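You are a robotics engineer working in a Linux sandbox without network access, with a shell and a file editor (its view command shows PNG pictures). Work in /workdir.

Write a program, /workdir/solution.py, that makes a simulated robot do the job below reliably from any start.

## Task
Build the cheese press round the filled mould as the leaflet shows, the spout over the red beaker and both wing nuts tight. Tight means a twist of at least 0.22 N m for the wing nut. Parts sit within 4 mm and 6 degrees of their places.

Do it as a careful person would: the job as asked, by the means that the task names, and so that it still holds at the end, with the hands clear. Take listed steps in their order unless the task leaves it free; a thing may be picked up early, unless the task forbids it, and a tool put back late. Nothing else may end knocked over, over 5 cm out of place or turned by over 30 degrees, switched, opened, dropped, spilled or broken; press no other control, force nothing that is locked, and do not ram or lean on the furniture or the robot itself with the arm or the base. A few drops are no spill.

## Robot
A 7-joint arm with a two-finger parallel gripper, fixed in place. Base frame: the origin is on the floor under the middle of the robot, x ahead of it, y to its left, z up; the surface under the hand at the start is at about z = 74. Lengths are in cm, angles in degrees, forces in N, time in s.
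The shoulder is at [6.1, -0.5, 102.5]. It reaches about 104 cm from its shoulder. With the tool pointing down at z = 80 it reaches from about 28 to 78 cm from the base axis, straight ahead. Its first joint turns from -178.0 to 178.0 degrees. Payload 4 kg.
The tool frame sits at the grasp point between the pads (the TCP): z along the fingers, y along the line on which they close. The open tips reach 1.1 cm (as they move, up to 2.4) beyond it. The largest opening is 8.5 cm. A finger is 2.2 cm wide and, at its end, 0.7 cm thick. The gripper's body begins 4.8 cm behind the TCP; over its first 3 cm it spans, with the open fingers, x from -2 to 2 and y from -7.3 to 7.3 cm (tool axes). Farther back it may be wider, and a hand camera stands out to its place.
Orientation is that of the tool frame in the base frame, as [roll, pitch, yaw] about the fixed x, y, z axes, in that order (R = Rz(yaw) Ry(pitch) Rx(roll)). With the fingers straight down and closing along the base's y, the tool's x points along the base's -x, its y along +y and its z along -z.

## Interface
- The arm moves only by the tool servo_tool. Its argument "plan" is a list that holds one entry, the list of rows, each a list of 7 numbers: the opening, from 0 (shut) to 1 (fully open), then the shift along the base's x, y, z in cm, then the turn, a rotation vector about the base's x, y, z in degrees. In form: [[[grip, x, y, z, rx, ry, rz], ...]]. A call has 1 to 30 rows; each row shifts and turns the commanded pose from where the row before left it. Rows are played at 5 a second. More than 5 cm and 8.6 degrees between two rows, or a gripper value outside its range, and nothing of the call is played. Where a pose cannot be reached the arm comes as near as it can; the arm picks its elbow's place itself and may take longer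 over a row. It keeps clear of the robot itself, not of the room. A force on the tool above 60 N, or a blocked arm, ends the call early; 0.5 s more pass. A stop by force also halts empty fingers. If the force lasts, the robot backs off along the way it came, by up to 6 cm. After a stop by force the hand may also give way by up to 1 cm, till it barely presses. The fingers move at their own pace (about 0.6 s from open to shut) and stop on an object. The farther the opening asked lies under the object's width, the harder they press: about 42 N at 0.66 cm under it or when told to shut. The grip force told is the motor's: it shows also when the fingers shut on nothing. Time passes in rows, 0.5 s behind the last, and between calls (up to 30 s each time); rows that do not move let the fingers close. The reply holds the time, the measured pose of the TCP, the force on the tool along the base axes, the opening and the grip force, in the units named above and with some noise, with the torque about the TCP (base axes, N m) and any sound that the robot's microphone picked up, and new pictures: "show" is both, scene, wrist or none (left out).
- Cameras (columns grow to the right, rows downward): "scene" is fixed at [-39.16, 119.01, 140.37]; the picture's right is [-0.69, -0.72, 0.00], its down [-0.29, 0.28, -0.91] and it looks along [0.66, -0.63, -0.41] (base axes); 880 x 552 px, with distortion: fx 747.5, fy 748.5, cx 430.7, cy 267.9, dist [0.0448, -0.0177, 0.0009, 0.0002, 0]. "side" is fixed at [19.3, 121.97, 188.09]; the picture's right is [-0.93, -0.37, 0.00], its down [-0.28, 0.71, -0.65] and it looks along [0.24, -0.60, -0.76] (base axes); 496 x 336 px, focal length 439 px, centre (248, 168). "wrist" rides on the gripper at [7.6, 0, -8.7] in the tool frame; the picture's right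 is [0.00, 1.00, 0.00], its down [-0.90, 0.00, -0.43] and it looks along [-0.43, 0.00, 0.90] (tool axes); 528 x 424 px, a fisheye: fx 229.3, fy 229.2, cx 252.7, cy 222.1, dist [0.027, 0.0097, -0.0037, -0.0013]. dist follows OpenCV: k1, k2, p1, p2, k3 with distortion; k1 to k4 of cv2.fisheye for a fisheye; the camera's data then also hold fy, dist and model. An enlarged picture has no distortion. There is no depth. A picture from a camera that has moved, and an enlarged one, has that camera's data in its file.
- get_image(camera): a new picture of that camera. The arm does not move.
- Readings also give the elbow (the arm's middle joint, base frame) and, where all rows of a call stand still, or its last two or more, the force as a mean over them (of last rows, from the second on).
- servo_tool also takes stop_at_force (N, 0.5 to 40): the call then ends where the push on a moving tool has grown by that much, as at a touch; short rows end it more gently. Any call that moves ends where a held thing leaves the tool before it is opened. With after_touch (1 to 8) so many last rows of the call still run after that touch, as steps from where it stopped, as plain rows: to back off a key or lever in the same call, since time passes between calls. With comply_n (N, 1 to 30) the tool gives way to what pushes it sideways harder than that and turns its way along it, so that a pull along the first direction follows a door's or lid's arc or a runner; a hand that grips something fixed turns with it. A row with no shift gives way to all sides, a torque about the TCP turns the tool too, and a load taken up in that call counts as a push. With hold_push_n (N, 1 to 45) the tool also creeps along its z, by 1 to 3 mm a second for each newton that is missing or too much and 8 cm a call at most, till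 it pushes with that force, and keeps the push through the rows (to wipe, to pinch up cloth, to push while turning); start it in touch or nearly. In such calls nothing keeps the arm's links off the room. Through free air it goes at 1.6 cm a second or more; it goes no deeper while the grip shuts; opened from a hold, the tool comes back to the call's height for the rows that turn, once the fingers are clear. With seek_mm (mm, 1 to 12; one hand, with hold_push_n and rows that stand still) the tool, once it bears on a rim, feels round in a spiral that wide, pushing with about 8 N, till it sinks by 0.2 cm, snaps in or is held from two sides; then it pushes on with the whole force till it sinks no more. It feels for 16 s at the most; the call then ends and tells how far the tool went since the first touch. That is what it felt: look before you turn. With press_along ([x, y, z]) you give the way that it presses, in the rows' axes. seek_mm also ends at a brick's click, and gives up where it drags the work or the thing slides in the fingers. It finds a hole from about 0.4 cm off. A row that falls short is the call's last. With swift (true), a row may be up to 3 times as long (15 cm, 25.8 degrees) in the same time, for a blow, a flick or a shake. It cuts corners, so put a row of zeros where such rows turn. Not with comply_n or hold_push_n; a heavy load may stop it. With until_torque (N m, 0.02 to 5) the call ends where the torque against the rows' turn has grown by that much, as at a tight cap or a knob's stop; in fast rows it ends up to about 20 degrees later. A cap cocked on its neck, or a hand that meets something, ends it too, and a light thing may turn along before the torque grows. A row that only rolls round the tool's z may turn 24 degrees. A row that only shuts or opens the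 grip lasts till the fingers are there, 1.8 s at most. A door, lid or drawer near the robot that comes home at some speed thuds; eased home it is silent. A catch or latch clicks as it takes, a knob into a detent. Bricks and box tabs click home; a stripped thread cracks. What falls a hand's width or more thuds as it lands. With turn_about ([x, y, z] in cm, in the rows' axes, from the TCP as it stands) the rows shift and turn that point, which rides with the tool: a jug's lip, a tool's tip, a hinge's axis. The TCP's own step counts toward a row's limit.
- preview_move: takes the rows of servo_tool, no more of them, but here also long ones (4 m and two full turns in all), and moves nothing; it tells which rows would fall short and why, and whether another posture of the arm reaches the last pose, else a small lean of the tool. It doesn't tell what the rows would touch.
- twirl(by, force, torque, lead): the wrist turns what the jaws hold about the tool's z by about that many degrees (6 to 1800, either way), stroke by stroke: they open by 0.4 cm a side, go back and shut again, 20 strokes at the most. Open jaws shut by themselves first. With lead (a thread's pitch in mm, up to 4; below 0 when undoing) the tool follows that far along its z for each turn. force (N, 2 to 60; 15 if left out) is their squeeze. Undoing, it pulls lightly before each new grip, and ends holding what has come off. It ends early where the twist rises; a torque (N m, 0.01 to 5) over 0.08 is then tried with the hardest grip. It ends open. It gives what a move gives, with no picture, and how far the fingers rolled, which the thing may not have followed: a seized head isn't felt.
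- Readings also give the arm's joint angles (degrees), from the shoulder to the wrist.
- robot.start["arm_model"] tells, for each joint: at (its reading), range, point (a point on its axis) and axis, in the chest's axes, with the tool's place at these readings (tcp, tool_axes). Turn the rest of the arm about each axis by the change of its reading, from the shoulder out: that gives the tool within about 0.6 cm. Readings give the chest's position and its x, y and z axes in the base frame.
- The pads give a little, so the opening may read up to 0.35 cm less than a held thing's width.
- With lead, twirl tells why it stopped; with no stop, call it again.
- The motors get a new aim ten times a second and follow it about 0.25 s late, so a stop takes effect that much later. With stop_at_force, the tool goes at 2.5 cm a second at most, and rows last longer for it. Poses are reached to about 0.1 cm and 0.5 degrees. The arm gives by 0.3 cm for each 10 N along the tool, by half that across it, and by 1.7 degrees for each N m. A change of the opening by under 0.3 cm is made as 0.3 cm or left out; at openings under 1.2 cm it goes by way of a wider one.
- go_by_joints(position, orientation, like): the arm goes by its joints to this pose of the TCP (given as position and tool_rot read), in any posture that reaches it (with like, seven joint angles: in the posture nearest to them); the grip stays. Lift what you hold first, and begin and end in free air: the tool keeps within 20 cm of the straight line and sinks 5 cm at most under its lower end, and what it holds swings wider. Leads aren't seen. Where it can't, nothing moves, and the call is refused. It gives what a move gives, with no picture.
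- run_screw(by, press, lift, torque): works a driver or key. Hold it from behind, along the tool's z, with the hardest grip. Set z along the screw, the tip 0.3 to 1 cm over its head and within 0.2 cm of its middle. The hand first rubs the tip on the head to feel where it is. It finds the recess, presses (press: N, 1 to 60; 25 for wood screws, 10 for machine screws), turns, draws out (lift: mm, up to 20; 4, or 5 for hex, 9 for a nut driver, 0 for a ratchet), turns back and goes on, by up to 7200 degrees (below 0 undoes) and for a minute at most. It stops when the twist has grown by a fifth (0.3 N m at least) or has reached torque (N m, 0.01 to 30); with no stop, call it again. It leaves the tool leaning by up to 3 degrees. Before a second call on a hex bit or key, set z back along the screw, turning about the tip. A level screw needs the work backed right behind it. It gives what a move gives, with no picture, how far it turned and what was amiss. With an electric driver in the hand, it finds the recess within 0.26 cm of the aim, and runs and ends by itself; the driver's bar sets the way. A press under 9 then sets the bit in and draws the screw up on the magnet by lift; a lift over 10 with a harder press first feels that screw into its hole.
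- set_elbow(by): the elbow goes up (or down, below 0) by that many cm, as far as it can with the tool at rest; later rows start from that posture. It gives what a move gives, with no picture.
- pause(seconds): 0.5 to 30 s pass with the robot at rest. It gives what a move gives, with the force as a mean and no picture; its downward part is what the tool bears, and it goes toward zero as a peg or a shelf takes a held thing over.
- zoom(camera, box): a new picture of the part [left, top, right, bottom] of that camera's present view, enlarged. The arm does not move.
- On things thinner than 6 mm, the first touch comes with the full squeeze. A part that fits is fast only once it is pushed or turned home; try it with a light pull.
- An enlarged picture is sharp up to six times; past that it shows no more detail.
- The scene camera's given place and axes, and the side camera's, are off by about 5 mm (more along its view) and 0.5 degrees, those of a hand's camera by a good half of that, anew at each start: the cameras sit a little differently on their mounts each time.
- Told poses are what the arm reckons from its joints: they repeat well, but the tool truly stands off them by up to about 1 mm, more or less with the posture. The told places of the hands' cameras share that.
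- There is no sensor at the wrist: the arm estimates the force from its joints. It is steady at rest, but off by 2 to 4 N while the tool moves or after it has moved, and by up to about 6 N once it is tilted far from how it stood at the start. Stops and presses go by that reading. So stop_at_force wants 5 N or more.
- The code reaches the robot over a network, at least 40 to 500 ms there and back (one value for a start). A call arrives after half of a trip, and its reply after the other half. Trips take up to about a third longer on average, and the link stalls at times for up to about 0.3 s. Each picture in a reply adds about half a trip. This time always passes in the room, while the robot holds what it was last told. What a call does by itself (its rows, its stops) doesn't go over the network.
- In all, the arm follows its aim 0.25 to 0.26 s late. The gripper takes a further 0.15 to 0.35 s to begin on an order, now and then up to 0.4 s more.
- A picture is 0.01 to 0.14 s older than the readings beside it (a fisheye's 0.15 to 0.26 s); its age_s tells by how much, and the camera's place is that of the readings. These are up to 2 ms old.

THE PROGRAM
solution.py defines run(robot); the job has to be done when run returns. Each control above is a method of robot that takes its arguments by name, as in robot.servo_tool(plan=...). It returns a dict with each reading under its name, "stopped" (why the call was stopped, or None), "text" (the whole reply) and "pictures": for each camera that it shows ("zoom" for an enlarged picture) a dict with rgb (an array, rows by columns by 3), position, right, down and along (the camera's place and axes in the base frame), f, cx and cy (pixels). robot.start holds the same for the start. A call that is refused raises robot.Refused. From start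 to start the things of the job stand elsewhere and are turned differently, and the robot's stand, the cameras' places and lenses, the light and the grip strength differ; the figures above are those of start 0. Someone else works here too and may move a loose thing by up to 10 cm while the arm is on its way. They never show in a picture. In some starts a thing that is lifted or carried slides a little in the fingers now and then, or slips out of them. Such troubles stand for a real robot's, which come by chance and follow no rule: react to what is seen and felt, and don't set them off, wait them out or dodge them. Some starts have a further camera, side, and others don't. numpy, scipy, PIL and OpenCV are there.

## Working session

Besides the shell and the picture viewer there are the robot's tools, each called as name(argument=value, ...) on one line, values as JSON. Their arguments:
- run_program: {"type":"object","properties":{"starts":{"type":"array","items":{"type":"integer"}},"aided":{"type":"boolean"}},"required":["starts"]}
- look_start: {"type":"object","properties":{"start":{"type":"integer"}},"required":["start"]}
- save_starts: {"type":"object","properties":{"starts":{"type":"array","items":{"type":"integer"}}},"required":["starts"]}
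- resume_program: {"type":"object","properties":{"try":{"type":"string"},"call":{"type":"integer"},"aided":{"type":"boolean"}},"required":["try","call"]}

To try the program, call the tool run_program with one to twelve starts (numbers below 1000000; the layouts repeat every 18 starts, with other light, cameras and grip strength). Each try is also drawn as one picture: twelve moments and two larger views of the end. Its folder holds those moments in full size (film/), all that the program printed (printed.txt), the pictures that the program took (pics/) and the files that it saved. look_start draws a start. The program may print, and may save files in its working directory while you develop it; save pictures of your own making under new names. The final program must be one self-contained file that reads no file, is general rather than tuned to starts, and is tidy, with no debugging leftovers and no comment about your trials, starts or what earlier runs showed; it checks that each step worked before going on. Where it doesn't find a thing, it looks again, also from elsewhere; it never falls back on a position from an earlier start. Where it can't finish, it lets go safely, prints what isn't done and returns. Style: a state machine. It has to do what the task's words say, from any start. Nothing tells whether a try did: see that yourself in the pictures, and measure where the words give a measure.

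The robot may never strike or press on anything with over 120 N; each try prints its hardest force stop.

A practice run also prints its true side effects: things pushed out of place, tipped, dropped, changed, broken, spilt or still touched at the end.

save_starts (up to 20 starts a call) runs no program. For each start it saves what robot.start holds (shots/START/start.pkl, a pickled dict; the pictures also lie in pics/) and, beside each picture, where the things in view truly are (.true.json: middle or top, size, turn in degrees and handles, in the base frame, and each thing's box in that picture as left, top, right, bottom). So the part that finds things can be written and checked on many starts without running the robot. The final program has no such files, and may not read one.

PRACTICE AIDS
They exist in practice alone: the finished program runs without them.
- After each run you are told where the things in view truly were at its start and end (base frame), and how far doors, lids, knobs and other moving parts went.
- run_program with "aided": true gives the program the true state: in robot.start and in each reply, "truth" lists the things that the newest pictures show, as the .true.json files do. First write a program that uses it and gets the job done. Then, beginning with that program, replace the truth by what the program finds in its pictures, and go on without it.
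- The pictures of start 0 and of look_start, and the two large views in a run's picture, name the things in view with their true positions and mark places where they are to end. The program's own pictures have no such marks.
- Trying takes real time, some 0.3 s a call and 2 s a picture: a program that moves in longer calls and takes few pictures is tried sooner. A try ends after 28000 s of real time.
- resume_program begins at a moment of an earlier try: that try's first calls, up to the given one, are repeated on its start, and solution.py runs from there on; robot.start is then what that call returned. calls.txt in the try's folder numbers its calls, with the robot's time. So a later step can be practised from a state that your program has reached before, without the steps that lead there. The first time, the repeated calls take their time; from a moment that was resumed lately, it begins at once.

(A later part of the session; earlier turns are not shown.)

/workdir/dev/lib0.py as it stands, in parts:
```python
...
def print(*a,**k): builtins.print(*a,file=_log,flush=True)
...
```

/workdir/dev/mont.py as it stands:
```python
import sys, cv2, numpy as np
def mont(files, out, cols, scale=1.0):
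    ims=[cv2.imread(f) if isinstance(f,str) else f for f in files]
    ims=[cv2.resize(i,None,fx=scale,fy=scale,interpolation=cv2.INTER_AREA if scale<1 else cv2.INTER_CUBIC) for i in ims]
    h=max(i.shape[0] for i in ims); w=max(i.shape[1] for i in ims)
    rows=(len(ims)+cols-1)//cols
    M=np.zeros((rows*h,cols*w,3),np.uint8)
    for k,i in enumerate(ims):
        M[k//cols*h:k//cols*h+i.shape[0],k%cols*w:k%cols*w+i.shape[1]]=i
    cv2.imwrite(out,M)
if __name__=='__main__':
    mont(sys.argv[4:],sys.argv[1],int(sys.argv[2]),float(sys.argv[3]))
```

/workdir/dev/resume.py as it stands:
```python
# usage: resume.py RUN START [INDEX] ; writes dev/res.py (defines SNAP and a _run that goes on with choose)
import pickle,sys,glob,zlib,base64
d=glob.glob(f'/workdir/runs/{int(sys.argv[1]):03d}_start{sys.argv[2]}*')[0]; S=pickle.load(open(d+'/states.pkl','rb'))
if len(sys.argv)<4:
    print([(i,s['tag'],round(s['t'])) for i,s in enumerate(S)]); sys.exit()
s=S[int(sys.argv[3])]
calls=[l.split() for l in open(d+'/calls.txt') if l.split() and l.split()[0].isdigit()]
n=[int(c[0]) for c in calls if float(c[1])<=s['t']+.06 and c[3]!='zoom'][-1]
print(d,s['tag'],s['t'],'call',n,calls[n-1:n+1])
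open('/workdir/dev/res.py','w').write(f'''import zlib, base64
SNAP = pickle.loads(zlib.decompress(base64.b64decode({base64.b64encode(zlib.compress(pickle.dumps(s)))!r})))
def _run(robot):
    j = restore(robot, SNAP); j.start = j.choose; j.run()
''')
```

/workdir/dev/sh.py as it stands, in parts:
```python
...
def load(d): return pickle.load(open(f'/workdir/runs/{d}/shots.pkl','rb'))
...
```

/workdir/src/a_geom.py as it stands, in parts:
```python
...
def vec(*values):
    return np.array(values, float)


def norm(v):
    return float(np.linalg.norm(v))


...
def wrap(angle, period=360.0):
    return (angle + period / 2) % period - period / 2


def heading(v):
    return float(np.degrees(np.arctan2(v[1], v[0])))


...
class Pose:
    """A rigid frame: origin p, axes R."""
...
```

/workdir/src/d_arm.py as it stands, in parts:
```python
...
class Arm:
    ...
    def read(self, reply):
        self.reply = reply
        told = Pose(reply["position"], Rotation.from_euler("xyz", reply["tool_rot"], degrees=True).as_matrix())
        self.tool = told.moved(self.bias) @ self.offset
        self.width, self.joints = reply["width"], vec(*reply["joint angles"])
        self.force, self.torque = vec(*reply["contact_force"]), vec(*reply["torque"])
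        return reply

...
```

run_program(starts=[2,4,0,1,3,5,6,7,8,9,10,11])

```text
start 2: the program ran to its end; ended at 577 s after 373 calls; force stops 0; side effects: none; picture: runs/014_start2/film.png
truly, at the start (base frame, cm): cheese press base middle [68.6, 19.6, 85.6], turned -173.0 degrees; whey beaker middle [67.9, 67.8, 75.8], turned 55.0 degrees; whey pan middle [72.5, 50.1, 75.1], turned -64.0 degrees; draining plate middle [48.8, 64.2, 76.1], turned -135.0 degrees; filled cheese mould middle [49.9, 43.3, 77.3], turned -32.0 degrees; cheese follower middle [88.3, -12.4, 75.8], turned 0.0 degrees; pusher block middle [48.1, 6.9, 75.7], turned 90.0 degrees; pressure bar middle [59.8, 0.4, 74.9], turned 0.0 degrees; top bar middle [59.0, -5.5, 74.8], turned -1.0 degrees; gauge rod middle [58.5, -17.8, 79.4], turned -93.0 degrees; spring cup middle [72.8, -29.2, 74.6], turned 165.0 degrees; press spring middle [41.1, -5.0, 75.8], turned -86.0 degrees; thick washer middle [57.5, -11.6, 74.4], turned -42.0 degrees; spring cup middle [77.2, -12.7, 74.6], turned 158.0 degrees; press spring middle [48.3, -13.3, 75.8], turned -48.0 degrees; thick washer middle [50.2, -21.3, 74.4], turned 138.0 degrees
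truly, at the end (base frame, cm): cheese press base middle [68.6, 19.6, 85.6], turned -173.0 degrees; whey beaker middle [67.6, 27.9, 76.7], turned -60.0 degrees; whey pan middle [68.8, 17.6, 79.4], turned -172.0 degrees; draining plate middle [69.0, 15.9, 80.8], turned -173.0 degrees; filled cheese mould middle [68.9, 15.9, 82.7], turned -55.0 degrees; cheese follower middle [69.0, 15.9, 85.4], turned 51.0 degrees; pusher block middle [68.9, 15.9, 86.5], turned 10.0 degrees; pressure bar middle [69.1, 15.9, 89.1], turned 7.0 degrees; top bar middle [69.2, 15.9, 94.7], turned 6.0 degrees; gauge rod middle [58.5, -17.8, 79.4], turned -93.0 degrees; spring cup middle [79.0, 17.0, 90.6], turned 176.0 degrees; press spring middle [59.2, 14.7, 92.1], turned 34.0 degrees; thick washer middle [79.0, 17.0, 95.9], turned 32.0 degrees; spring cup middle [59.2, 14.7, 90.6], turned -163.0 degrees; press spring middle [78.9, 17.1, 92.1], turned 54.0 degrees; thick washer middle [59.2, 14.7, 95.9], turned 116.0 degrees

start 4: the program ran to its end; ended at 602 s after 440 calls; force stops 0; side effects: none; picture: runs/014_start4/film.png
truly, at the start (base frame, cm): cheese press base middle [58.7, 24.5, 85.6], turned -88.0 degrees; whey beaker middle [67.4, 71.5, 75.8], turned 54.0 degrees; whey pan middle [68.1, 53.4, 75.1], turned 132.0 degrees; draining plate middle [45.5, 69.2, 76.1], turned 40.0 degrees; filled cheese mould middle [43.1, 49.5, 77.3], turned -87.0 degrees; cheese follower middle [71.8, -17.4, 75.8], turned 171.0 degrees; pusher block middle [40.6, 24.3, 75.7], turned -121.0 degrees; pressure bar middle [56.1, 6.6, 74.9], turned 1.0 degrees; top bar middle [62.2, -1.9, 74.8], turned -4.0 degrees; gauge rod middle [53.4, -14.3, 79.4], turned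 -77.0 degrees; spring cup middle [38.1, -13.9, 74.6], turned 160.0 degrees; press spring middle [63.6, -8.1, 75.8], turned -50.0 degrees; thick washer middle [48.1, -26.1, 74.4], turned 155.0 degrees; spring cup middle [62.6, -29.2, 74.6], turned -167.0 degrees; press spring middle [41.2, -22.8, 75.8], turned 147.0 degrees; thick washer middle [37.2, 12.1, 74.4], turned 71.0 degrees
truly, at the end (base frame, cm): cheese press base middle [58.7, 24.5, 85.6], turned -88.0 degrees; whey beaker middle [50.3, 24.2, 76.7], turned -3.0 degrees; whey pan middle [60.8, 24.7, 79.4], turned -91.0 degrees; draining plate middle [62.6, 24.8, 80.8], turned -88.0 degrees; filled cheese mould middle [62.6, 24.9, 82.7], turned -115.0 degrees; cheese follower middle [62.6, 24.8, 85.4], turned -156.0 degrees; pusher block middle [62.7, 24.9, 86.5], turned -60.0 degrees; pressure bar middle [62.5, 24.6, 89.1], turned 92.0 degrees; top bar middle [62.6, 24.7, 94.7], turned 92.0 degrees; gauge rod middle [53.4, -14.3, 79.4], turned -77.0 degrees; spring cup middle [62.9, 14.7, 90.6], turned -60.0 degrees; press spring middle [62.1, 34.7, 92.1], turned 36.0 degrees; thick washer middle [62.2, 34.7, 95.9], turned -80.0 degrees; spring cup middle [62.1, 34.7, 90.6], turned -145.0 degrees; press spring middle [62.9, 14.7, 92.1], turned -71.0 degrees; thick washer middle [62.9, 14.7, 95.9], turned -19.0 degrees

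start 0: the program ran to its end; ended at 63 s after 52 calls; force stops 0; side effects: none; picture: runs/014_start0/film.png
truly, at the start (base frame, cm): cheese press base middle [60.7, 25.0, 85.6], turned -90.0 degrees; whey beaker middle [69.4, 65.6, 75.8], turned 132.0 degrees; whey pan middle [66.9, 49.0, 75.1], turned -101.0 degrees; draining plate middle [48.8, 71.6, 76.1], turned 101.0 degrees; filled cheese mould middle [47.0, 49.7, 77.3], turned -81.0 degrees; cheese follower middle [76.9, -19.0, 75.8], turned 71.0 degrees; pusher block middle [44.0, 37.8, 75.7], turned -153.0 degrees; pressure bar middle [70.8, 5.7, 74.9], turned 3.0 degrees; top bar middle [62.7, -0.7, 74.8], turned 0.0 degrees; gauge rod middle [64.2, -10.9, 79.4], turned -57.0 degrees; spring cup middle [52.1, -27.1, 74.6], turned 26.0 degrees; press spring middle [78.3, -1.4, 75.8], turned 45.0 degrees; thick washer middle [48.6, 6.5, 74.4], turned 59.0 degrees; spring cup middle [42.0, 0.5, 74.6], turned 151.0 degrees; press spring middle [54.2, -12.3, 75.8], turned 55.0 degrees; thick washer middle [41.7, 15.7, 74.4], turned 171.0 degrees
truly, at the end (base frame, cm): cheese press base middle [60.7, 25.0, 85.6], turned -90.0 degrees; whey beaker middle [69.4, 65.6, 75.8], turned 132.0 degrees; whey pan middle [66.9, 49.0, 75.1], turned -101.0 degrees; draining plate middle [48.8, 71.6, 76.1], turned 101.0 degrees; filled cheese mould middle [47.0, 49.7, 77.3], turned -81.0 degrees; cheese follower middle [76.9, -19.0, 75.8], turned 71.0 degrees; pusher block middle [44.0, 37.8, 75.7], turned -153.0 degrees; pressure bar middle [70.8, 5.7, 74.9], turned 3.0 degrees; top bar middle [62.7, -0.7, 74.8], turned 0.0 degrees; gauge rod middle [64.2, -10.9, 79.4], turned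 -57.0 degrees; spring cup middle [52.1, -27.1, 74.6], turned 26.0 degrees; press spring middle [78.3, -1.4, 75.8], turned 45.0 degrees; thick washer middle [48.6, 6.5, 74.4], turned 59.0 degrees; spring cup middle [42.0, 0.5, 74.6], turned 151.0 degrees; press spring middle [54.2, -12.3, 75.8], turned 55.0 degrees; thick washer middle [41.7, 15.7, 74.4], turned 171.0 degrees

start 1: the program ran to its end; ended at 49 s after 53 calls; force stops 0; side effects: none; picture: runs/014_start1/film.png
truly, at the start (base frame, cm): cheese press base middle [66.2, 19.8, 85.6], turned -86.0 degrees; whey beaker middle [75.2, 62.7, 75.8], turned 137.0 degrees; whey pan middle [72.1, 44.2, 75.1], turned -90.0 degrees; draining plate middle [54.6, 58.5, 76.1], turned 91.0 degrees; filled cheese mould middle [54.7, 41.7, 77.3], turned -3.0 degrees; cheese follower middle [77.2, -15.9, 75.8], turned 76.0 degrees; pusher block middle [45.2, 35.0, 75.7], turned -101.0 degrees; pressure bar middle [61.8, 0.5, 74.9], turned -1.0 degrees; top bar middle [70.0, -6.1, 74.8], turned 0.0 degrees; gauge rod middle [55.5, -13.2, 79.4], turned -59.0 degrees; spring cup middle [66.8, -16.3, 74.6], turned -57.0 degrees; press spring middle [47.1, -8.5, 75.8], turned -31.0 degrees; thick washer middle [48.1, 29.4, 74.4], turned 101.0 degrees; spring cup middle [52.8, -23.0, 74.6], turned -169.0 degrees; press spring middle [65.6, -24.6, 75.8], turned -173.0 degrees; thick washer middle [44.6, -3.8, 74.4], turned 148.0 degrees
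truly, at the end (base frame, cm): cheese press base middle [66.2, 19.8, 85.6], turned -86.0 degrees; whey beaker middle [75.2, 62.7, 75.8], turned 137.0 degrees; whey pan middle [72.1, 44.2, 75.1], turned -90.0 degrees; draining plate middle [54.6, 58.5, 76.1], turned 91.0 degrees; filled cheese mould middle [54.7, 41.7, 77.3], turned -3.0 degrees; cheese follower middle [77.2, -15.9, 75.8], turned 76.0 degrees; pusher block middle [45.2, 35.0, 75.7], turned -101.0 degrees; pressure bar middle [61.8, 0.5, 74.9], turned -1.0 degrees; top bar middle [70.0, -6.1, 74.8], turned 0.0 degrees; gauge rod middle [55.5, -13.2, 79.4], turned -59.0 degrees; spring cup middle [66.8, -16.3, 74.6], turned -57.0 degrees; press spring middle [47.1, -8.5, 75.8], turned -31.0 degrees; thick washer middle [48.1, 29.4, 74.4], turned 101.0 degrees; spring cup middle [52.8, -23.0, 74.6], turned -169.0 degrees; press spring middle [65.6, -24.6, 75.8], turned -173.0 degrees; thick washer middle [44.6, -3.8, 74.4], turned 148.0 degrees

start 3: the program ran to its end; ended at 49 s after 57 calls; force stops 0; side effects: none; picture: runs/014_start3/film.png
truly, at the start (base frame, cm): cheese press base middle [67.6, 20.1, 85.6], turned -95.0 degrees; whey beaker middle [80.9, 61.6, 75.8], turned 172.0 degrees; whey pan middle [76.4, 46.0, 75.1], turned -108.0 degrees; draining plate middle [52.9, 68.8, 76.1], turned 159.0 degrees; filled cheese mould middle [52.7, 46.1, 77.3], turned 45.0 degrees; cheese follower middle [89.5, -11.4, 75.8], turned 171.0 degrees; pusher block middle [48.3, 22.8, 75.7], turned -7.0 degrees; pressure bar middle [59.8, -0.5, 74.9], turned -4.0 degrees; top bar middle [63.7, -32.0, 74.8], turned 101.0 degrees; gauge rod middle [61.7, -10.7, 79.4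], turned -98.0 degrees; spring cup middle [45.1, -8.2, 74.6], turned 144.0 degrees; press spring middle [55.3, -35.3, 75.8], turned -66.0 degrees; thick washer middle [46.3, -17.1, 74.4], turned -51.0 degrees; spring cup middle [53.4, -18.7, 74.6], turned -163.0 degrees; press spring middle [76.6, -8.7, 75.8], turned -125.0 degrees; thick washer middle [75.4, -20.7, 74.4], turned -97.0 degrees
truly, at the end (base frame, cm): cheese press base middle [67.6, 20.1, 85.6], turned -95.0 degrees; whey beaker middle [80.9, 61.6, 75.8], turned 172.0 degrees; whey pan middle [76.4, 46.0, 75.1], turned -108.0 degrees; draining plate middle [52.9, 68.8, 76.1], turned 159.0 degrees; filled cheese mould middle [52.7, 46.1, 77.3], turned 45.0 degrees; cheese follower middle [89.5, -11.4, 75.8], turned 171.0 degrees; pusher block middle [48.3, 22.8, 75.7], turned -7.0 degrees; pressure bar middle [59.8, -0.5, 74.9], turned -4.0 degrees; top bar middle [63.7, -32.0, 74.8], turned 101.0 degrees; gauge rod middle [61.7, -10.7, 79.4], turned -98.0 degrees; spring cup middle [45.1, -8.2, 74.6], turned 144.0 degrees; press spring middle [55.3, -35.3, 75.8], turned -66.0 degrees; thick washer middle [46.3, -17.1, 74.4], turned -51.0 degrees; spring cup middle [53.4, -18.7, 74.6], turned -163.0 degrees; press spring middle [76.6, -8.7, 75.8], turned -125.0 degrees; thick washer middle [75.4, -20.7, 74.4], turned -97.0 degrees

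start 5: the program ran to its end; ended at 71 s after 56 calls; force stops 0; side effects: none; picture: runs/014_start5/film.png
truly, at the start (base frame, cm): cheese press base middle [67.0, 16.8, 85.6], turned -178.0 degrees; whey beaker middle [75.9, 56.7, 75.8], turned 156.0 degrees; whey pan middle [64.4, 38.9, 75.1], turned -89.0 degrees; draining plate middle [58.3, 60.6, 76.1], turned -12.0 degrees; filled cheese mould middle [47.8, 42.2, 77.3], turned -89.0 degrees; cheese follower middle [81.6, -29.8, 75.8], turned -14.0 degrees; pusher block middle [47.2, 21.6, 75.7], turned -64.0 degrees; pressure bar middle [58.5, -3.1, 74.9], turned -4.0 degrees; top bar middle [59.0, -12.6, 74.8], turned -1.0 degrees; gauge rod middle [61.1, -19.2, 79.4], turned -93.0 degrees; spring cup middle [62.6, -38.1, 74.6], turned -54.0 degrees; press spring middle [78.9, -14.5, 75.8], turned -174.0 degrees; thick washer middle [41.0, -21.5, 74.4], turned 58.0 degrees; spring cup middle [61.0, -27.5, 74.6], turned 2.0 degrees; press spring middle [40.9, -39.8, 75.8], turned -102.0 degrees; thick washer middle [45.8, -18.3, 74.4], turned -86.0 degrees
truly, at the end (base frame, cm): cheese press base middle [67.0, 16.8, 85.6], turned -178.0 degrees; whey beaker middle [75.9, 56.7, 75.8], turned 156.0 degrees; whey pan middle [64.4, 38.9, 75.1], turned -89.0 degrees; draining plate middle [58.3, 60.6, 76.1], turned -12.0 degrees; filled cheese mould middle [47.8, 42.2, 77.3], turned -89.0 degrees; cheese follower middle [81.6, -29.8, 75.8], turned -14.0 degrees; pusher block middle [47.2, 21.6, 75.7], turned -64.0 degrees; pressure bar middle [58.5, -3.1, 74.9], turned -4.0 degrees; top bar middle [59.0, -12.6, 74.8], turned -1.0 degrees; gauge rod middle [61.1, -19.2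, 79.4], turned -93.0 degrees; spring cup middle [62.6, -38.1, 74.6], turned -54.0 degrees; press spring middle [78.9, -14.5, 75.8], turned -174.0 degrees; thick washer middle [41.0, -21.5, 74.4], turned 58.0 degrees; spring cup middle [61.0, -27.5, 74.6], turned 2.0 degrees; press spring middle [40.9, -39.8, 75.8], turned -102.0 degrees; thick washer middle [45.8, -18.3, 74.4], turned -86.0 degrees

start 6: the program ran to its end; ended at 49 s after 57 calls; force stops 0; side effects: none; picture: runs/014_start6/film.png
truly, at the start (base frame, cm): cheese press base middle [66.1, 16.3, 85.6], turned -94.0 degrees; whey beaker middle [82.7, 42.5, 75.8], turned -156.0 degrees; whey pan middle [68.6, 40.9, 75.1], turned -90.0 degrees; draining plate middle [59.7, 59.5, 76.1], turned -166.0 degrees; filled cheese mould middle [52.2, 39.1, 77.3], turned 101.0 degrees; cheese follower middle [79.4, -29.5, 75.8], turned 33.0 degrees; pusher block middle [46.2, 15.1, 75.7], turned -79.0 degrees; pressure bar middle [63.8, -4.6, 74.9], turned 5.0 degrees; top bar middle [64.2, -12.7, 74.8], turned -3.0 degrees; gauge rod middle [64.2, -22.6, 79.4], turned -98.0 degrees; spring cup middle [64.3, -35.1, 74.6], turned -134.0 degrees; press spring middle [57.1, -24.5, 75.8], turned 147.0 degrees; thick washer middle [70.3, -19.3, 74.4], turned -136.0 degrees; spring cup middle [57.5, -37.2, 74.6], turned 157.0 degrees; press spring middle [45.3, -16.8, 75.8], turned 138.0 degrees; thick washer middle [52.1, -26.9, 74.4], turned 119.0 degrees
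truly, at the end (base frame, cm): cheese press base middle [66.1, 16.3, 85.6], turned -94.0 degrees; whey beaker middle [82.7, 42.5, 75.8], turned -156.0 degrees; whey pan middle [68.6, 40.9, 75.1], turned -90.0 degrees; draining plate middle [59.7, 59.5, 76.1], turned -166.0 degrees; filled cheese mould middle [52.2, 39.1, 77.3], turned 101.0 degrees; cheese follower middle [79.4, -29.5, 75.8], turned 33.0 degrees; pusher block middle [46.2, 15.1, 75.7], turned -79.0 degrees; pressure bar middle [63.8, -4.6, 74.9], turned 5.0 degrees; top bar middle [64.2, -12.7, 74.8], turned -3.0 degrees; gauge rod middle [64.2, -22.6, 79.4], turned -98.0 degrees; spring cup middle [64.3, -35.1, 74.6], turned -134.0 degrees; press spring middle [57.1, -24.5, 75.8], turned 147.0 degrees; thick washer middle [70.3, -19.3, 74.4], turned -136.0 degrees; spring cup middle [57.5, -37.2, 74.6], turned 157.0 degrees; press spring middle [45.3, -16.8, 75.8], turned 138.0 degrees; thick washer middle [52.1, -26.9, 74.4], turned 119.0 degrees

start 7: the program ran to its end; ended at 75 s after 51 calls; force stops 0; side effects: none; picture: runs/014_start7/film.png
truly, at the start (base frame, cm): cheese press base middle [62.9, 19.5, 85.6], turned -92.0 degrees; whey beaker middle [70.8, 59.9, 75.8], turned 3.0 degrees; whey pan middle [65.4, 43.8, 75.1], turned -90.0 degrees; draining plate middle [54.5, 66.6, 76.1], turned 71.0 degrees; filled cheese mould middle [47.8, 44.2, 77.3], turned 52.0 degrees; cheese follower middle [71.7, -25.1, 75.8], turned -63.0 degrees; pusher block middle [45.1, 27.9, 75.7], turned 118.0 degrees; pressure bar middle [59.9, -0.3, 74.9], turned 1.0 degrees; top bar middle [62.0, -7.7, 74.8], turned 2.0 degrees; gauge rod middle [59.3, -16.1, 79.4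], turned -113.0 degrees; spring cup middle [41.4, 1.1, 74.6], turned 39.0 degrees; press spring middle [44.4, -12.9, 75.8], turned -43.0 degrees; thick washer middle [52.6, -15.9, 74.4], turned -78.0 degrees; spring cup middle [84.8, 2.9, 74.6], turned 38.0 degrees; press spring middle [50.4, -27.7, 75.8], turned -152.0 degrees; thick washer middle [39.3, -18.2, 74.4], turned 166.0 degrees
truly, at the end (base frame, cm): cheese press base middle [62.9, 19.5, 85.6], turned -92.0 degrees; whey beaker middle [70.8, 59.9, 75.8], turned 3.0 degrees; whey pan middle [65.4, 43.8, 75.1], turned -90.0 degrees; draining plate middle [54.5, 66.6, 76.1], turned 71.0 degrees; filled cheese mould middle [47.8, 44.2, 77.3], turned 52.0 degrees; cheese follower middle [71.7, -25.1, 75.8], turned -63.0 degrees; pusher block middle [45.1, 27.9, 75.7], turned 118.0 degrees; pressure bar middle [59.9, -0.3, 74.9], turned 1.0 degrees; top bar middle [62.0, -7.7, 74.8], turned 2.0 degrees; gauge rod middle [59.3, -16.1, 79.4], turned -113.0 degrees; spring cup middle [41.4, 1.1, 74.6], turned 39.0 degrees; press spring middle [44.4, -12.9, 75.8], turned -43.0 degrees; thick washer middle [52.6, -15.9, 74.4], turned -78.0 degrees; spring cup middle [84.8, 2.9, 74.6], turned 38.0 degrees; press spring middle [50.4, -27.7, 75.8], turned -152.0 degrees; thick washer middle [39.3, -18.2, 74.4], turned 166.0 degrees

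start 8: the program ran to its end; ended at 66 s after 60 calls; force stops 0; side effects: none; picture: runs/014_start8/film.png
truly, at the start (base frame, cm): cheese press base middle [45.6, 29.1, 85.6], turned -88.0 degrees; whey beaker middle [48.5, 65.6, 75.8], turned 70.0 degrees; whey pan middle [49.6, 52.6, 75.1], turned -85.0 degrees; draining plate middle [43.5, 80.9, 76.1], turned -31.0 degrees; filled cheese mould middle [31.2, 51.6, 77.3], turned 89.0 degrees; cheese follower middle [63.4, -11.1, 75.8], turned 104.0 degrees; pusher block middle [27.7, 61.9, 75.7], turned -159.0 degrees; pressure bar middle [46.5, 11.0, 74.9], turned 0.0 degrees; top bar middle [70.7, 12.1, 74.8], turned 96.0 degrees; gauge rod middle [44.0, -3.2, 79.4], turned -67.0 degrees; spring cup middle [54.9, -1.7, 74.6], turned 24.0 degrees; press spring middle [25.8, -5.4, 75.8], turned 62.0 degrees; thick washer middle [43.2, -19.5, 74.4], turned 48.0 degrees; spring cup middle [30.5, -13.6, 74.6], turned 160.0 degrees; press spring middle [31.1, -6.7, 75.8], turned -42.0 degrees; thick washer middle [26.0, -20.6, 74.4], turned 20.0 degrees
truly, at the end (base frame, cm): cheese press base middle [45.6, 29.1, 85.6], turned -88.0 degrees; whey beaker middle [48.5, 65.6, 75.8], turned 70.0 degrees; whey pan middle [49.6, 52.6, 75.1], turned -85.0 degrees; draining plate middle [43.5, 80.9, 76.1], turned -31.0 degrees; filled cheese mould middle [31.2, 51.6, 77.3], turned 89.0 degrees; cheese follower middle [63.4, -11.1, 75.8], turned 104.0 degrees; pusher block middle [27.7, 61.9, 75.7], turned -159.0 degrees; pressure bar middle [46.5, 11.0, 74.9], turned 0.0 degrees; top bar middle [70.7, 12.1, 74.8], turned 96.0 degrees; gauge rod middle [44.0, -3.2, 79.4], turned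 -67.0 degrees; spring cup middle [54.9, -1.7, 74.6], turned 24.0 degrees; press spring middle [25.8, -5.4, 75.8], turned 62.0 degrees; thick washer middle [43.2, -19.5, 74.4], turned 48.0 degrees; spring cup middle [30.5, -13.6, 74.6], turned 160.0 degrees; press spring middle [31.1, -6.7, 75.8], turned -42.0 degrees; thick washer middle [26.0, -20.6, 74.4], turned 20.0 degrees

start 9: the program ran to its end; ended at 67 s after 57 calls; force stops 0; side effects: none; picture: runs/014_start9/film.png
truly, at the start (base frame, cm): cheese press base middle [69.0, 14.1, 85.6], turned -88.0 degrees; whey beaker middle [66.1, 63.8, 75.8], turned -77.0 degrees; whey pan middle [71.2, 43.0, 75.1], turned -88.0 degrees; draining plate middle [48.1, 53.8, 76.1], turned -122.0 degrees; filled cheese mould middle [50.4, 35.4, 77.3], turned -83.0 degrees; cheese follower middle [92.3, -22.4, 75.8], turned 104.0 degrees; pusher block middle [48.5, 4.7, 75.7], turned 150.0 degrees; pressure bar middle [61.3, -4.7, 74.9], turned 3.0 degrees; top bar middle [66.5, -11.4, 74.8], turned 1.0 degrees; gauge rod middle [68.1, -20.7, 79.4], turned -118.0 degrees; spring cup middle [74.0, -34.4, 74.6], turned -48.0 degrees; press spring middle [49.1, -18.1, 75.8], turned -18.0 degrees; thick washer middle [50.4, -12.0, 74.4], turned 97.0 degrees; spring cup middle [65.4, -29.3, 74.6], turned -23.0 degrees; press spring middle [51.4, -27.8, 75.8], turned -177.0 degrees; thick washer middle [55.7, -26.4, 74.4], turned -126.0 degrees
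truly, at the end (base frame, cm): cheese press base middle [69.0, 14.1, 85.6], turned -88.0 degrees; whey beaker middle [66.1, 63.8, 75.8], turned -77.0 degrees; whey pan middle [71.2, 43.0, 75.1], turned -88.0 degrees; draining plate middle [48.1, 53.8, 76.1], turned -122.0 degrees; filled cheese mould middle [50.4, 35.4, 77.3], turned -83.0 degrees; cheese follower middle [92.3, -22.4, 75.8], turned 104.0 degrees; pusher block middle [48.5, 4.7, 75.7], turned 150.0 degrees; pressure bar middle [61.3, -4.7, 74.9], turned 3.0 degrees; top bar middle [66.5, -11.4, 74.8], turned 1.0 degrees; gauge rod middle [68.1, -20.7, 79.4], turned -118.0 degrees; spring cup middle [74.0, -34.4, 74.6], turned -48.0 degrees; press spring middle [49.1, -18.1, 75.8], turned -18.0 degrees; thick washer middle [50.4, -12.0, 74.4], turned 97.0 degrees; spring cup middle [65.4, -29.3, 74.6], turned -23.0 degrees; press spring middle [51.4, -27.8, 75.8], turned -177.0 degrees; thick washer middle [55.7, -26.4, 74.4], turned -126.0 degrees

start 10: the program ran to its end; ended at 47 s after 51 calls; force stops 0; side effects: none; picture: runs/014_start10/film.png
truly, at the start (base frame, cm): cheese press base middle [60.9, 18.6, 85.6], turned -87.0 degrees; whey beaker middle [67.9, 68.3, 75.8], turned 75.0 degrees; whey pan middle [66.9, 50.3, 75.1], turned -101.0 degrees; draining plate middle [45.2, 63.6, 76.1], turned -164.0 degrees; filled cheese mould middle [46.4, 42.6, 77.3], turned -78.0 degrees; cheese follower middle [79.5, -17.8, 75.8], turned -128.0 degrees; pusher block middle [42.0, 29.1, 75.7], turned -88.0 degrees; pressure bar middle [63.1, 0.2, 74.9], turned 1.0 degrees; top bar middle [61.5, -6.5, 74.8], turned 0.0 degrees; gauge rod middle [65.6, -16.5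, 79.4], turned -81.0 degrees; spring cup middle [79.3, -2.6, 74.6], turned -115.0 degrees; press spring middle [59.3, -33.8, 75.8], turned -125.0 degrees; thick washer middle [43.8, 4.4, 74.4], turned 118.0 degrees; spring cup middle [67.0, -25.3, 74.6], turned 66.0 degrees; press spring middle [55.3, -25.3, 75.8], turned -164.0 degrees; thick washer middle [46.9, -13.3, 74.4], turned -77.0 degrees
truly, at the end (base frame, cm): cheese press base middle [60.9, 18.6, 85.6], turned -87.0 degrees; whey beaker middle [67.9, 68.3, 75.8], turned 75.0 degrees; whey pan middle [66.9, 50.3, 75.1], turned -101.0 degrees; draining plate middle [45.2, 63.6, 76.1], turned -164.0 degrees; filled cheese mould middle [46.4, 42.6, 77.3], turned -78.0 degrees; cheese follower middle [79.5, -17.8, 75.8], turned -128.0 degrees; pusher block middle [42.0, 29.1, 75.7], turned -88.0 degrees; pressure bar middle [63.1, 0.2, 74.9], turned 1.0 degrees; top bar middle [61.5, -6.5, 74.8], turned 0.0 degrees; gauge rod middle [65.6, -16.5, 79.4], turned -81.0 degrees; spring cup middle [79.3, -2.6, 74.6], turned -115.0 degrees; press spring middle [59.3, -33.8, 75.8], turned -125.0 degrees; thick washer middle [43.8, 4.4, 74.4], turned 118.0 degrees; spring cup middle [67.0, -25.3, 74.6], turned 66.0 degrees; press spring middle [55.3, -25.3, 75.8], turned -164.0 degrees; thick washer middle [46.9, -13.3, 74.4], turned -77.0 degrees

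start 11: the program ran to its end; ended at 50 s after 51 calls; force stops 0; side effects: none; picture: runs/014_start11/film.png
truly, at the start (base frame, cm): cheese press base middle [66.7, 25.0, 85.6], turned -86.0 degrees; whey beaker middle [79.8, 66.2, 75.8], turned 20.0 degrees; whey pan middle [71.3, 50.6, 75.1], turned -86.0 degrees; draining plate middle [60.1, 73.7, 76.1], turned -100.0 degrees; filled cheese mould middle [53.1, 48.3, 77.3], turned 36.0 degrees; cheese follower middle [82.7, -18.3, 75.8], turned 154.0 degrees; pusher block middle [48.2, 35.6, 75.7], turned -26.0 degrees; pressure bar middle [73.9, 5.7, 74.9], turned -1.0 degrees; top bar middle [63.0, -1.8, 74.8], turned -3.0 degrees; gauge rod middle [53.2, -9.0, 79.4], turned -100.0 degrees; spring cup middle [48.8, 12.7, 74.6], turned 80.0 degrees; press spring middle [72.5, -25.6, 75.8], turned -163.0 degrees; thick washer middle [69.2, -11.3, 74.4], turned 139.0 degrees; spring cup middle [64.3, -21.5, 74.6], turned -59.0 degrees; press spring middle [55.3, 4.8, 75.8], turned 156.0 degrees; thick washer middle [78.6, -8.0, 74.4], turned -62.0 degrees
truly, at the end (base frame, cm): cheese press base middle [66.7, 25.0, 85.6], turned -86.0 degrees; whey beaker middle [79.8, 66.2, 75.8], turned 20.0 degrees; whey pan middle [71.3, 50.6, 75.1], turned -86.0 degrees; draining plate middle [60.1, 73.7, 76.1], turned -100.0 degrees; filled cheese mould middle [53.1, 48.3, 77.3], turned 36.0 degrees; cheese follower middle [82.7, -18.3, 75.8], turned 154.0 degrees; pusher block middle [48.2, 35.6, 75.7], turned -26.0 degrees; pressure bar middle [73.9, 5.7, 74.9], turned -1.0 degrees; top bar middle [63.0, -1.8, 74.8], turned -3.0 degrees; gauge rod middle [53.2, -9.0, 79.4],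 turned -100.0 degrees; spring cup middle [48.8, 12.7, 74.6], turned 80.0 degrees; press spring middle [72.5, -25.6, 75.8], turned -163.0 degrees; thick washer middle [69.2, -11.3, 74.4], turned 139.0 degrees; spring cup middle [64.3, -21.5, 74.6], turned -59.0 degrees; press spring middle [55.3, 4.8, 75.8], turned 156.0 degrees; thick washer middle [78.6, -8.0, 74.4], turned -62.0 degrees
```

```bash
cd /workdir
cat > dev/t8.py <<'E'
exec(open('/workdir/dev/lib.py').read())
for d in sorted(glob.glob('runs/014_start*'),key=lambda d:int(d.split('start')[1])):
    S=pickle.load(open(d+'/states.pkl','rb'))[0]; out=[]
    for n,(p,R) in S['loose']:
        if n=='wing nut':
            P=Pose(p,np.array(R)); b=heading(P.p-(6,0,0))
            out.append(f'({p[0]:.0f},{p[1]:.0f}) r{np.hypot(p[0]-6,p[1]):.0f} '+(f'lying n{wrap(heading(P.R[:,2])-b):.0f}' if P.lean>45 else 'STANDING'))
    B=Pose(S['press'][0],np.array(S['press'][1]))
    print(d[9:],out,'missing',S['missing'],'rods r',[round(norm((B@vec(x,0,0)-(6,0,0))[:2])) for x in (-10,10)],len(S['leaflet']))
E
python3 dev/t8.py; grep -a -c "" runs/014_start2/log.txt; grep -a -E "SETBACK|RECOVER|STOP|REBEND|loose route|SOUND" runs/014_start*/log.txt | cut -c6-170; python3 dev/resume.py 14 2; python3 dev/resume.py 14 4
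```

```text
start0 ['(52,-22) r50 lying n123', '(43,25) r45 lying n173'] missing [] rods r [68, 60] 1
start1 ['(51,23) r50 lying n144', '(42,16) r39 lying n11'] missing [] rods r [70, 65] 1
start2 ['(47,17) r45 lying n-147', '(43,25) r45 lying n138'] missing [] rods r [75, 55] 1
start3 ['(46,7) r41 lying n65', '(50,-8) r45 lying n-12'] missing [] rods r [73, 65] 1
start4 ['(47,0) r41 lying n170', '(44,-14) r41 lying n39'] missing [] rods r [66, 59] 1
start5 ['(44,4) r38 lying n92', '(78,-1) r72 lying n-109'] missing [] rods r [72, 53] 1
start6 ['(46,-2) r40 lying n-10', '(47,7) r42 lying n75'] missing [] rods r [70, 63] 1
start7 ['(42,10) r38 lying n163', '(45,17) r42 STANDING'] missing [] rods r [68, 61] 1
start8 ['(35,5) r29 lying n-50', '(27,41) r46 lying n-134'] missing [] rods r [58, 48] 1
start9 ['(58,-19) r55 lying n-136', '(47,19) r45 lying n17'] missing [] rods r [71, 67] 1
start10 ['(41,13) r37 lying n-58', '(42,25) r43 lying n-131'] missing [] rods r [65, 60] 1
start11 ['(48,20) r47 lying n42', '(48,-28) r50 lying n40'] missing [] rods r [73, 67] 1
294
014_start2/log.txt:[524] SETBACK the washer does not go into its place
014_start2/log.txt:[524] RECOVER the washer does not go into its place
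014_start4/log.txt:[420] SETBACK the spring is not where it was
014_start4/log.txt:[420] RECOVER the spring is not where it was
014_start4/log.txt:[487]   STOP stopped in row 4: the held thing left the tool; the commanded pose is now the measured one [] [-5.3 32.6 -2.3 86.5 -2.8 51.1 22.2]
014_start4/log.txt:[487]   SOUND heard: thud
014_start4/log.txt:[487] SETBACK the arm was stopped on its way: stopped in row 4: the held thing left the tool; the commanded pose is now the measured one
014_start4/log.txt:[487] RECOVER the arm was stopped on its way: stopped in row 4: the held thing left the tool; the commanded pose is now the measured one
[(0, 'beaker', 54), (1, 'pan', 84), (2, 'draining plate', 119), (3, 'mould', 158), (4, 'follower', 193), (5, 'pusher', 226), (6, 'pressure bar', 261), (7, 'spring cup', 300), (8, 'spring cup', 338), (9, 'spring', 372), (10, 'spring', 414), (11, 'top bar', 453), (12, 'washer', 487), (13, 'washer', 542), (14, 'end', 577)]
[(0, 'beaker', 58), (1, 'pan', 94), (2, 'draining plate', 130), (3, 'mould', 163), (4, 'follower', 192), (5, 'pusher', 226), (6, 'pressure bar', 257), (7, 'spring cup', 296), (8, 'spring cup', 336), (9, 'spring', 376), (10, 'spring', 413), (11, 'spring', 434), (12, 'top bar', 470), (13, 'top bar', 500), (14, 'washer', 535), (15, 'washer', 573), (16, 'end', 602)]
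```

```bash
cd /workdir; grep -a -E "^\[(47[0-9]|48[0-9]|49[0-9]|50[0-9])\]" runs/014_start4/log.txt | grep -av "found [^t]" | cut -c1-150; grep -a "found spring " runs/014_start4/log.txt | grep -av cup; echo; grep -a -E "^\[(50[5-9]|5[1-4][0-9])\]" runs/014_start2/log.txt | cut -c1-150
```

```text
[470]   fit release spring #134 sup 0.73 [62.77 14.83 90.24] yaw 17.20 lean 0.4
[470] == top bar cost 0.5 tilt 10 az -4->92 [-0.23  0.    2.68]
[475]      q [ 2 43  6 93 -6 35  3] [-2 43  0 93  1 35 -2] 2
[475]   fit approach top bar #135 sup 0.83 [61.97 -1.84 73.91] yaw -3.94 lean 0.0
[481]   feel short 0.0 off mm [-1.27 -1.04  0.21] F [ 0.3 -0.1 -0.7]
[482]   grip 3.0 4.01 22.6
[484]   fit measure_held top bar #136 sup 0.66 [61.99 -1.88 77.96] yaw -3.70 lean 0.3
[484]   fit measure_held top bar #136 sup 0.75 [61.99 -1.87 77.88] yaw -3.74 lean 1.2
[484]     held d [0.11 0.01 0.02] [ 0.   -0.09  0.04]
[487]   STOP stopped in row 4: the held thing left the tool; the commanded pose is now the measured one [] [-5.3 32.6 -2.3 86.5 -2.8 51.1 22.2]
[487]   SOUND heard: thud
[487] SETBACK the arm was stopped on its way: stopped in row 4: the held thing left the tool; the commanded pose is now the measured one
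[487] RECOVER the arm was stopped on its way: stopped in row 4: the held thing left the tool; the commanded pose is now the measured one
[495]      q [  7   3  -5 100   0  51   0] [ 12   3   0 101   0  51   1] 1
[495]   found top bar [61.94 -1.81 73.91] yaw 7 lean 0 #141
[500]      q [-13   3  13 101  -2  52   2] [-25   3   0 101   0  51   0] 1
[500] == top bar cost 0.5 tilt 10 az 7->92 [-0.23  0.    2.68]
[506]      q [-2 42  1 93 -4 34 13] [-3 42  0 94 -3 34 12] 1
[506]   fit approach top bar #151 sup 0.82 [61.85 -1.78 73.91] yaw 7.51 lean 0.0
[11]   found spring [63.52 -7.98 74.  ] yaw -2 lean 0 #4
[19]   found spring [ 41.13 -22.68  73.98] yaw -3 lean 0 #18
[434]   found spring [ 36.43 -15.4   73.91] yaw -3 lean 0 #125

[510]      q [  8  41 -15  62  19  51 -19] [ 15  39   0  63   5  50 -11] 2
[510]   fit measure_held washer #112 sup 0.78 [76.87 16.64 98.16] yaw 6.47 lean 1.5
[510]   fit measure_held washer #112 sup 0.83 [76.84 16.64 98.04] yaw 6.47 lean 1.0
[510]     held d [-0.05 -0.02  0.4 ] [ 0.07 -1.13  0.05]
[510]   fit measure_base base #113 sup 0.70 [68.98 15.81 73.93] yaw -173.26 lean 0.0
[510]   fit measure_mouth mouth #114 sup 0.90 [ 0. -0.  0.] yaw -0.00 lean 0.0
[512]      q [  8  45 -15  52  18  58 -16] [15 44  0 53  4 56 -9] 1
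[520]   feel short 0.0 off mm [-0.32  0.42  3.41] F [-4.8  0.   4.9]
[523]   feel short 1.25 off mm [-0.32  0.42 12.51] F [-1.7  1.   1.8]
[524] SETBACK the washer does not go into its place
[524] RECOVER the washer does not go into its place
[529]      q [  8  42 -15  59  18  54 -17] [ 15  40   0  60   5  52 -10] 1
[529]   fit measure_held washer #115 sup 0.78 [76.98 16.59 98.2 ] yaw 6.71 lean 0.7
[529]   fit measure_held washer #115 sup 0.79 [76.95 16.59 98.16] yaw 6.70 lean 3.4
[529]     held d [-0.02 -0.02  0.4 ] [ 0.08 -2.18  0.06]
[529]   fit measure_base base #116 sup 0.74 [68.95 15.78 73.93] yaw -173.27 lean 0.0
[529]   fit measure_mouth mouth #117 sup 0.81 [0.02 0.   0.  ] yaw -0.00 lean 0.0
[531]      q [  8  44 -14  55  18  55 -17] [ 15  43   0  56   5  53 -10] 1
[538]   feel short 0.0 off mm [-0.03  0.35 -1.03] F [-0.5  1.9  1.4]
[539]   feel short 0.0 off mm [-0.13 -0.05 -0.63] F [-1.5 -0.1  0.3]
[542]   fit release washer #118 sup 0.90 [79.   16.96 95.44] yaw 6.76 lean 0.1
[542] == washer cost 1.1 tilt 18 az 44->22 [-0.34  0.    2.76]
[549]      q [-59  46 -34 100  10  37  70] [-37  40   0 101 -28  40 104] 2
[549]   fit approach washer #119 sup 0.90 [ 50.12 -21.34  74.  ] yaw 43.60 lean 0.0
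```

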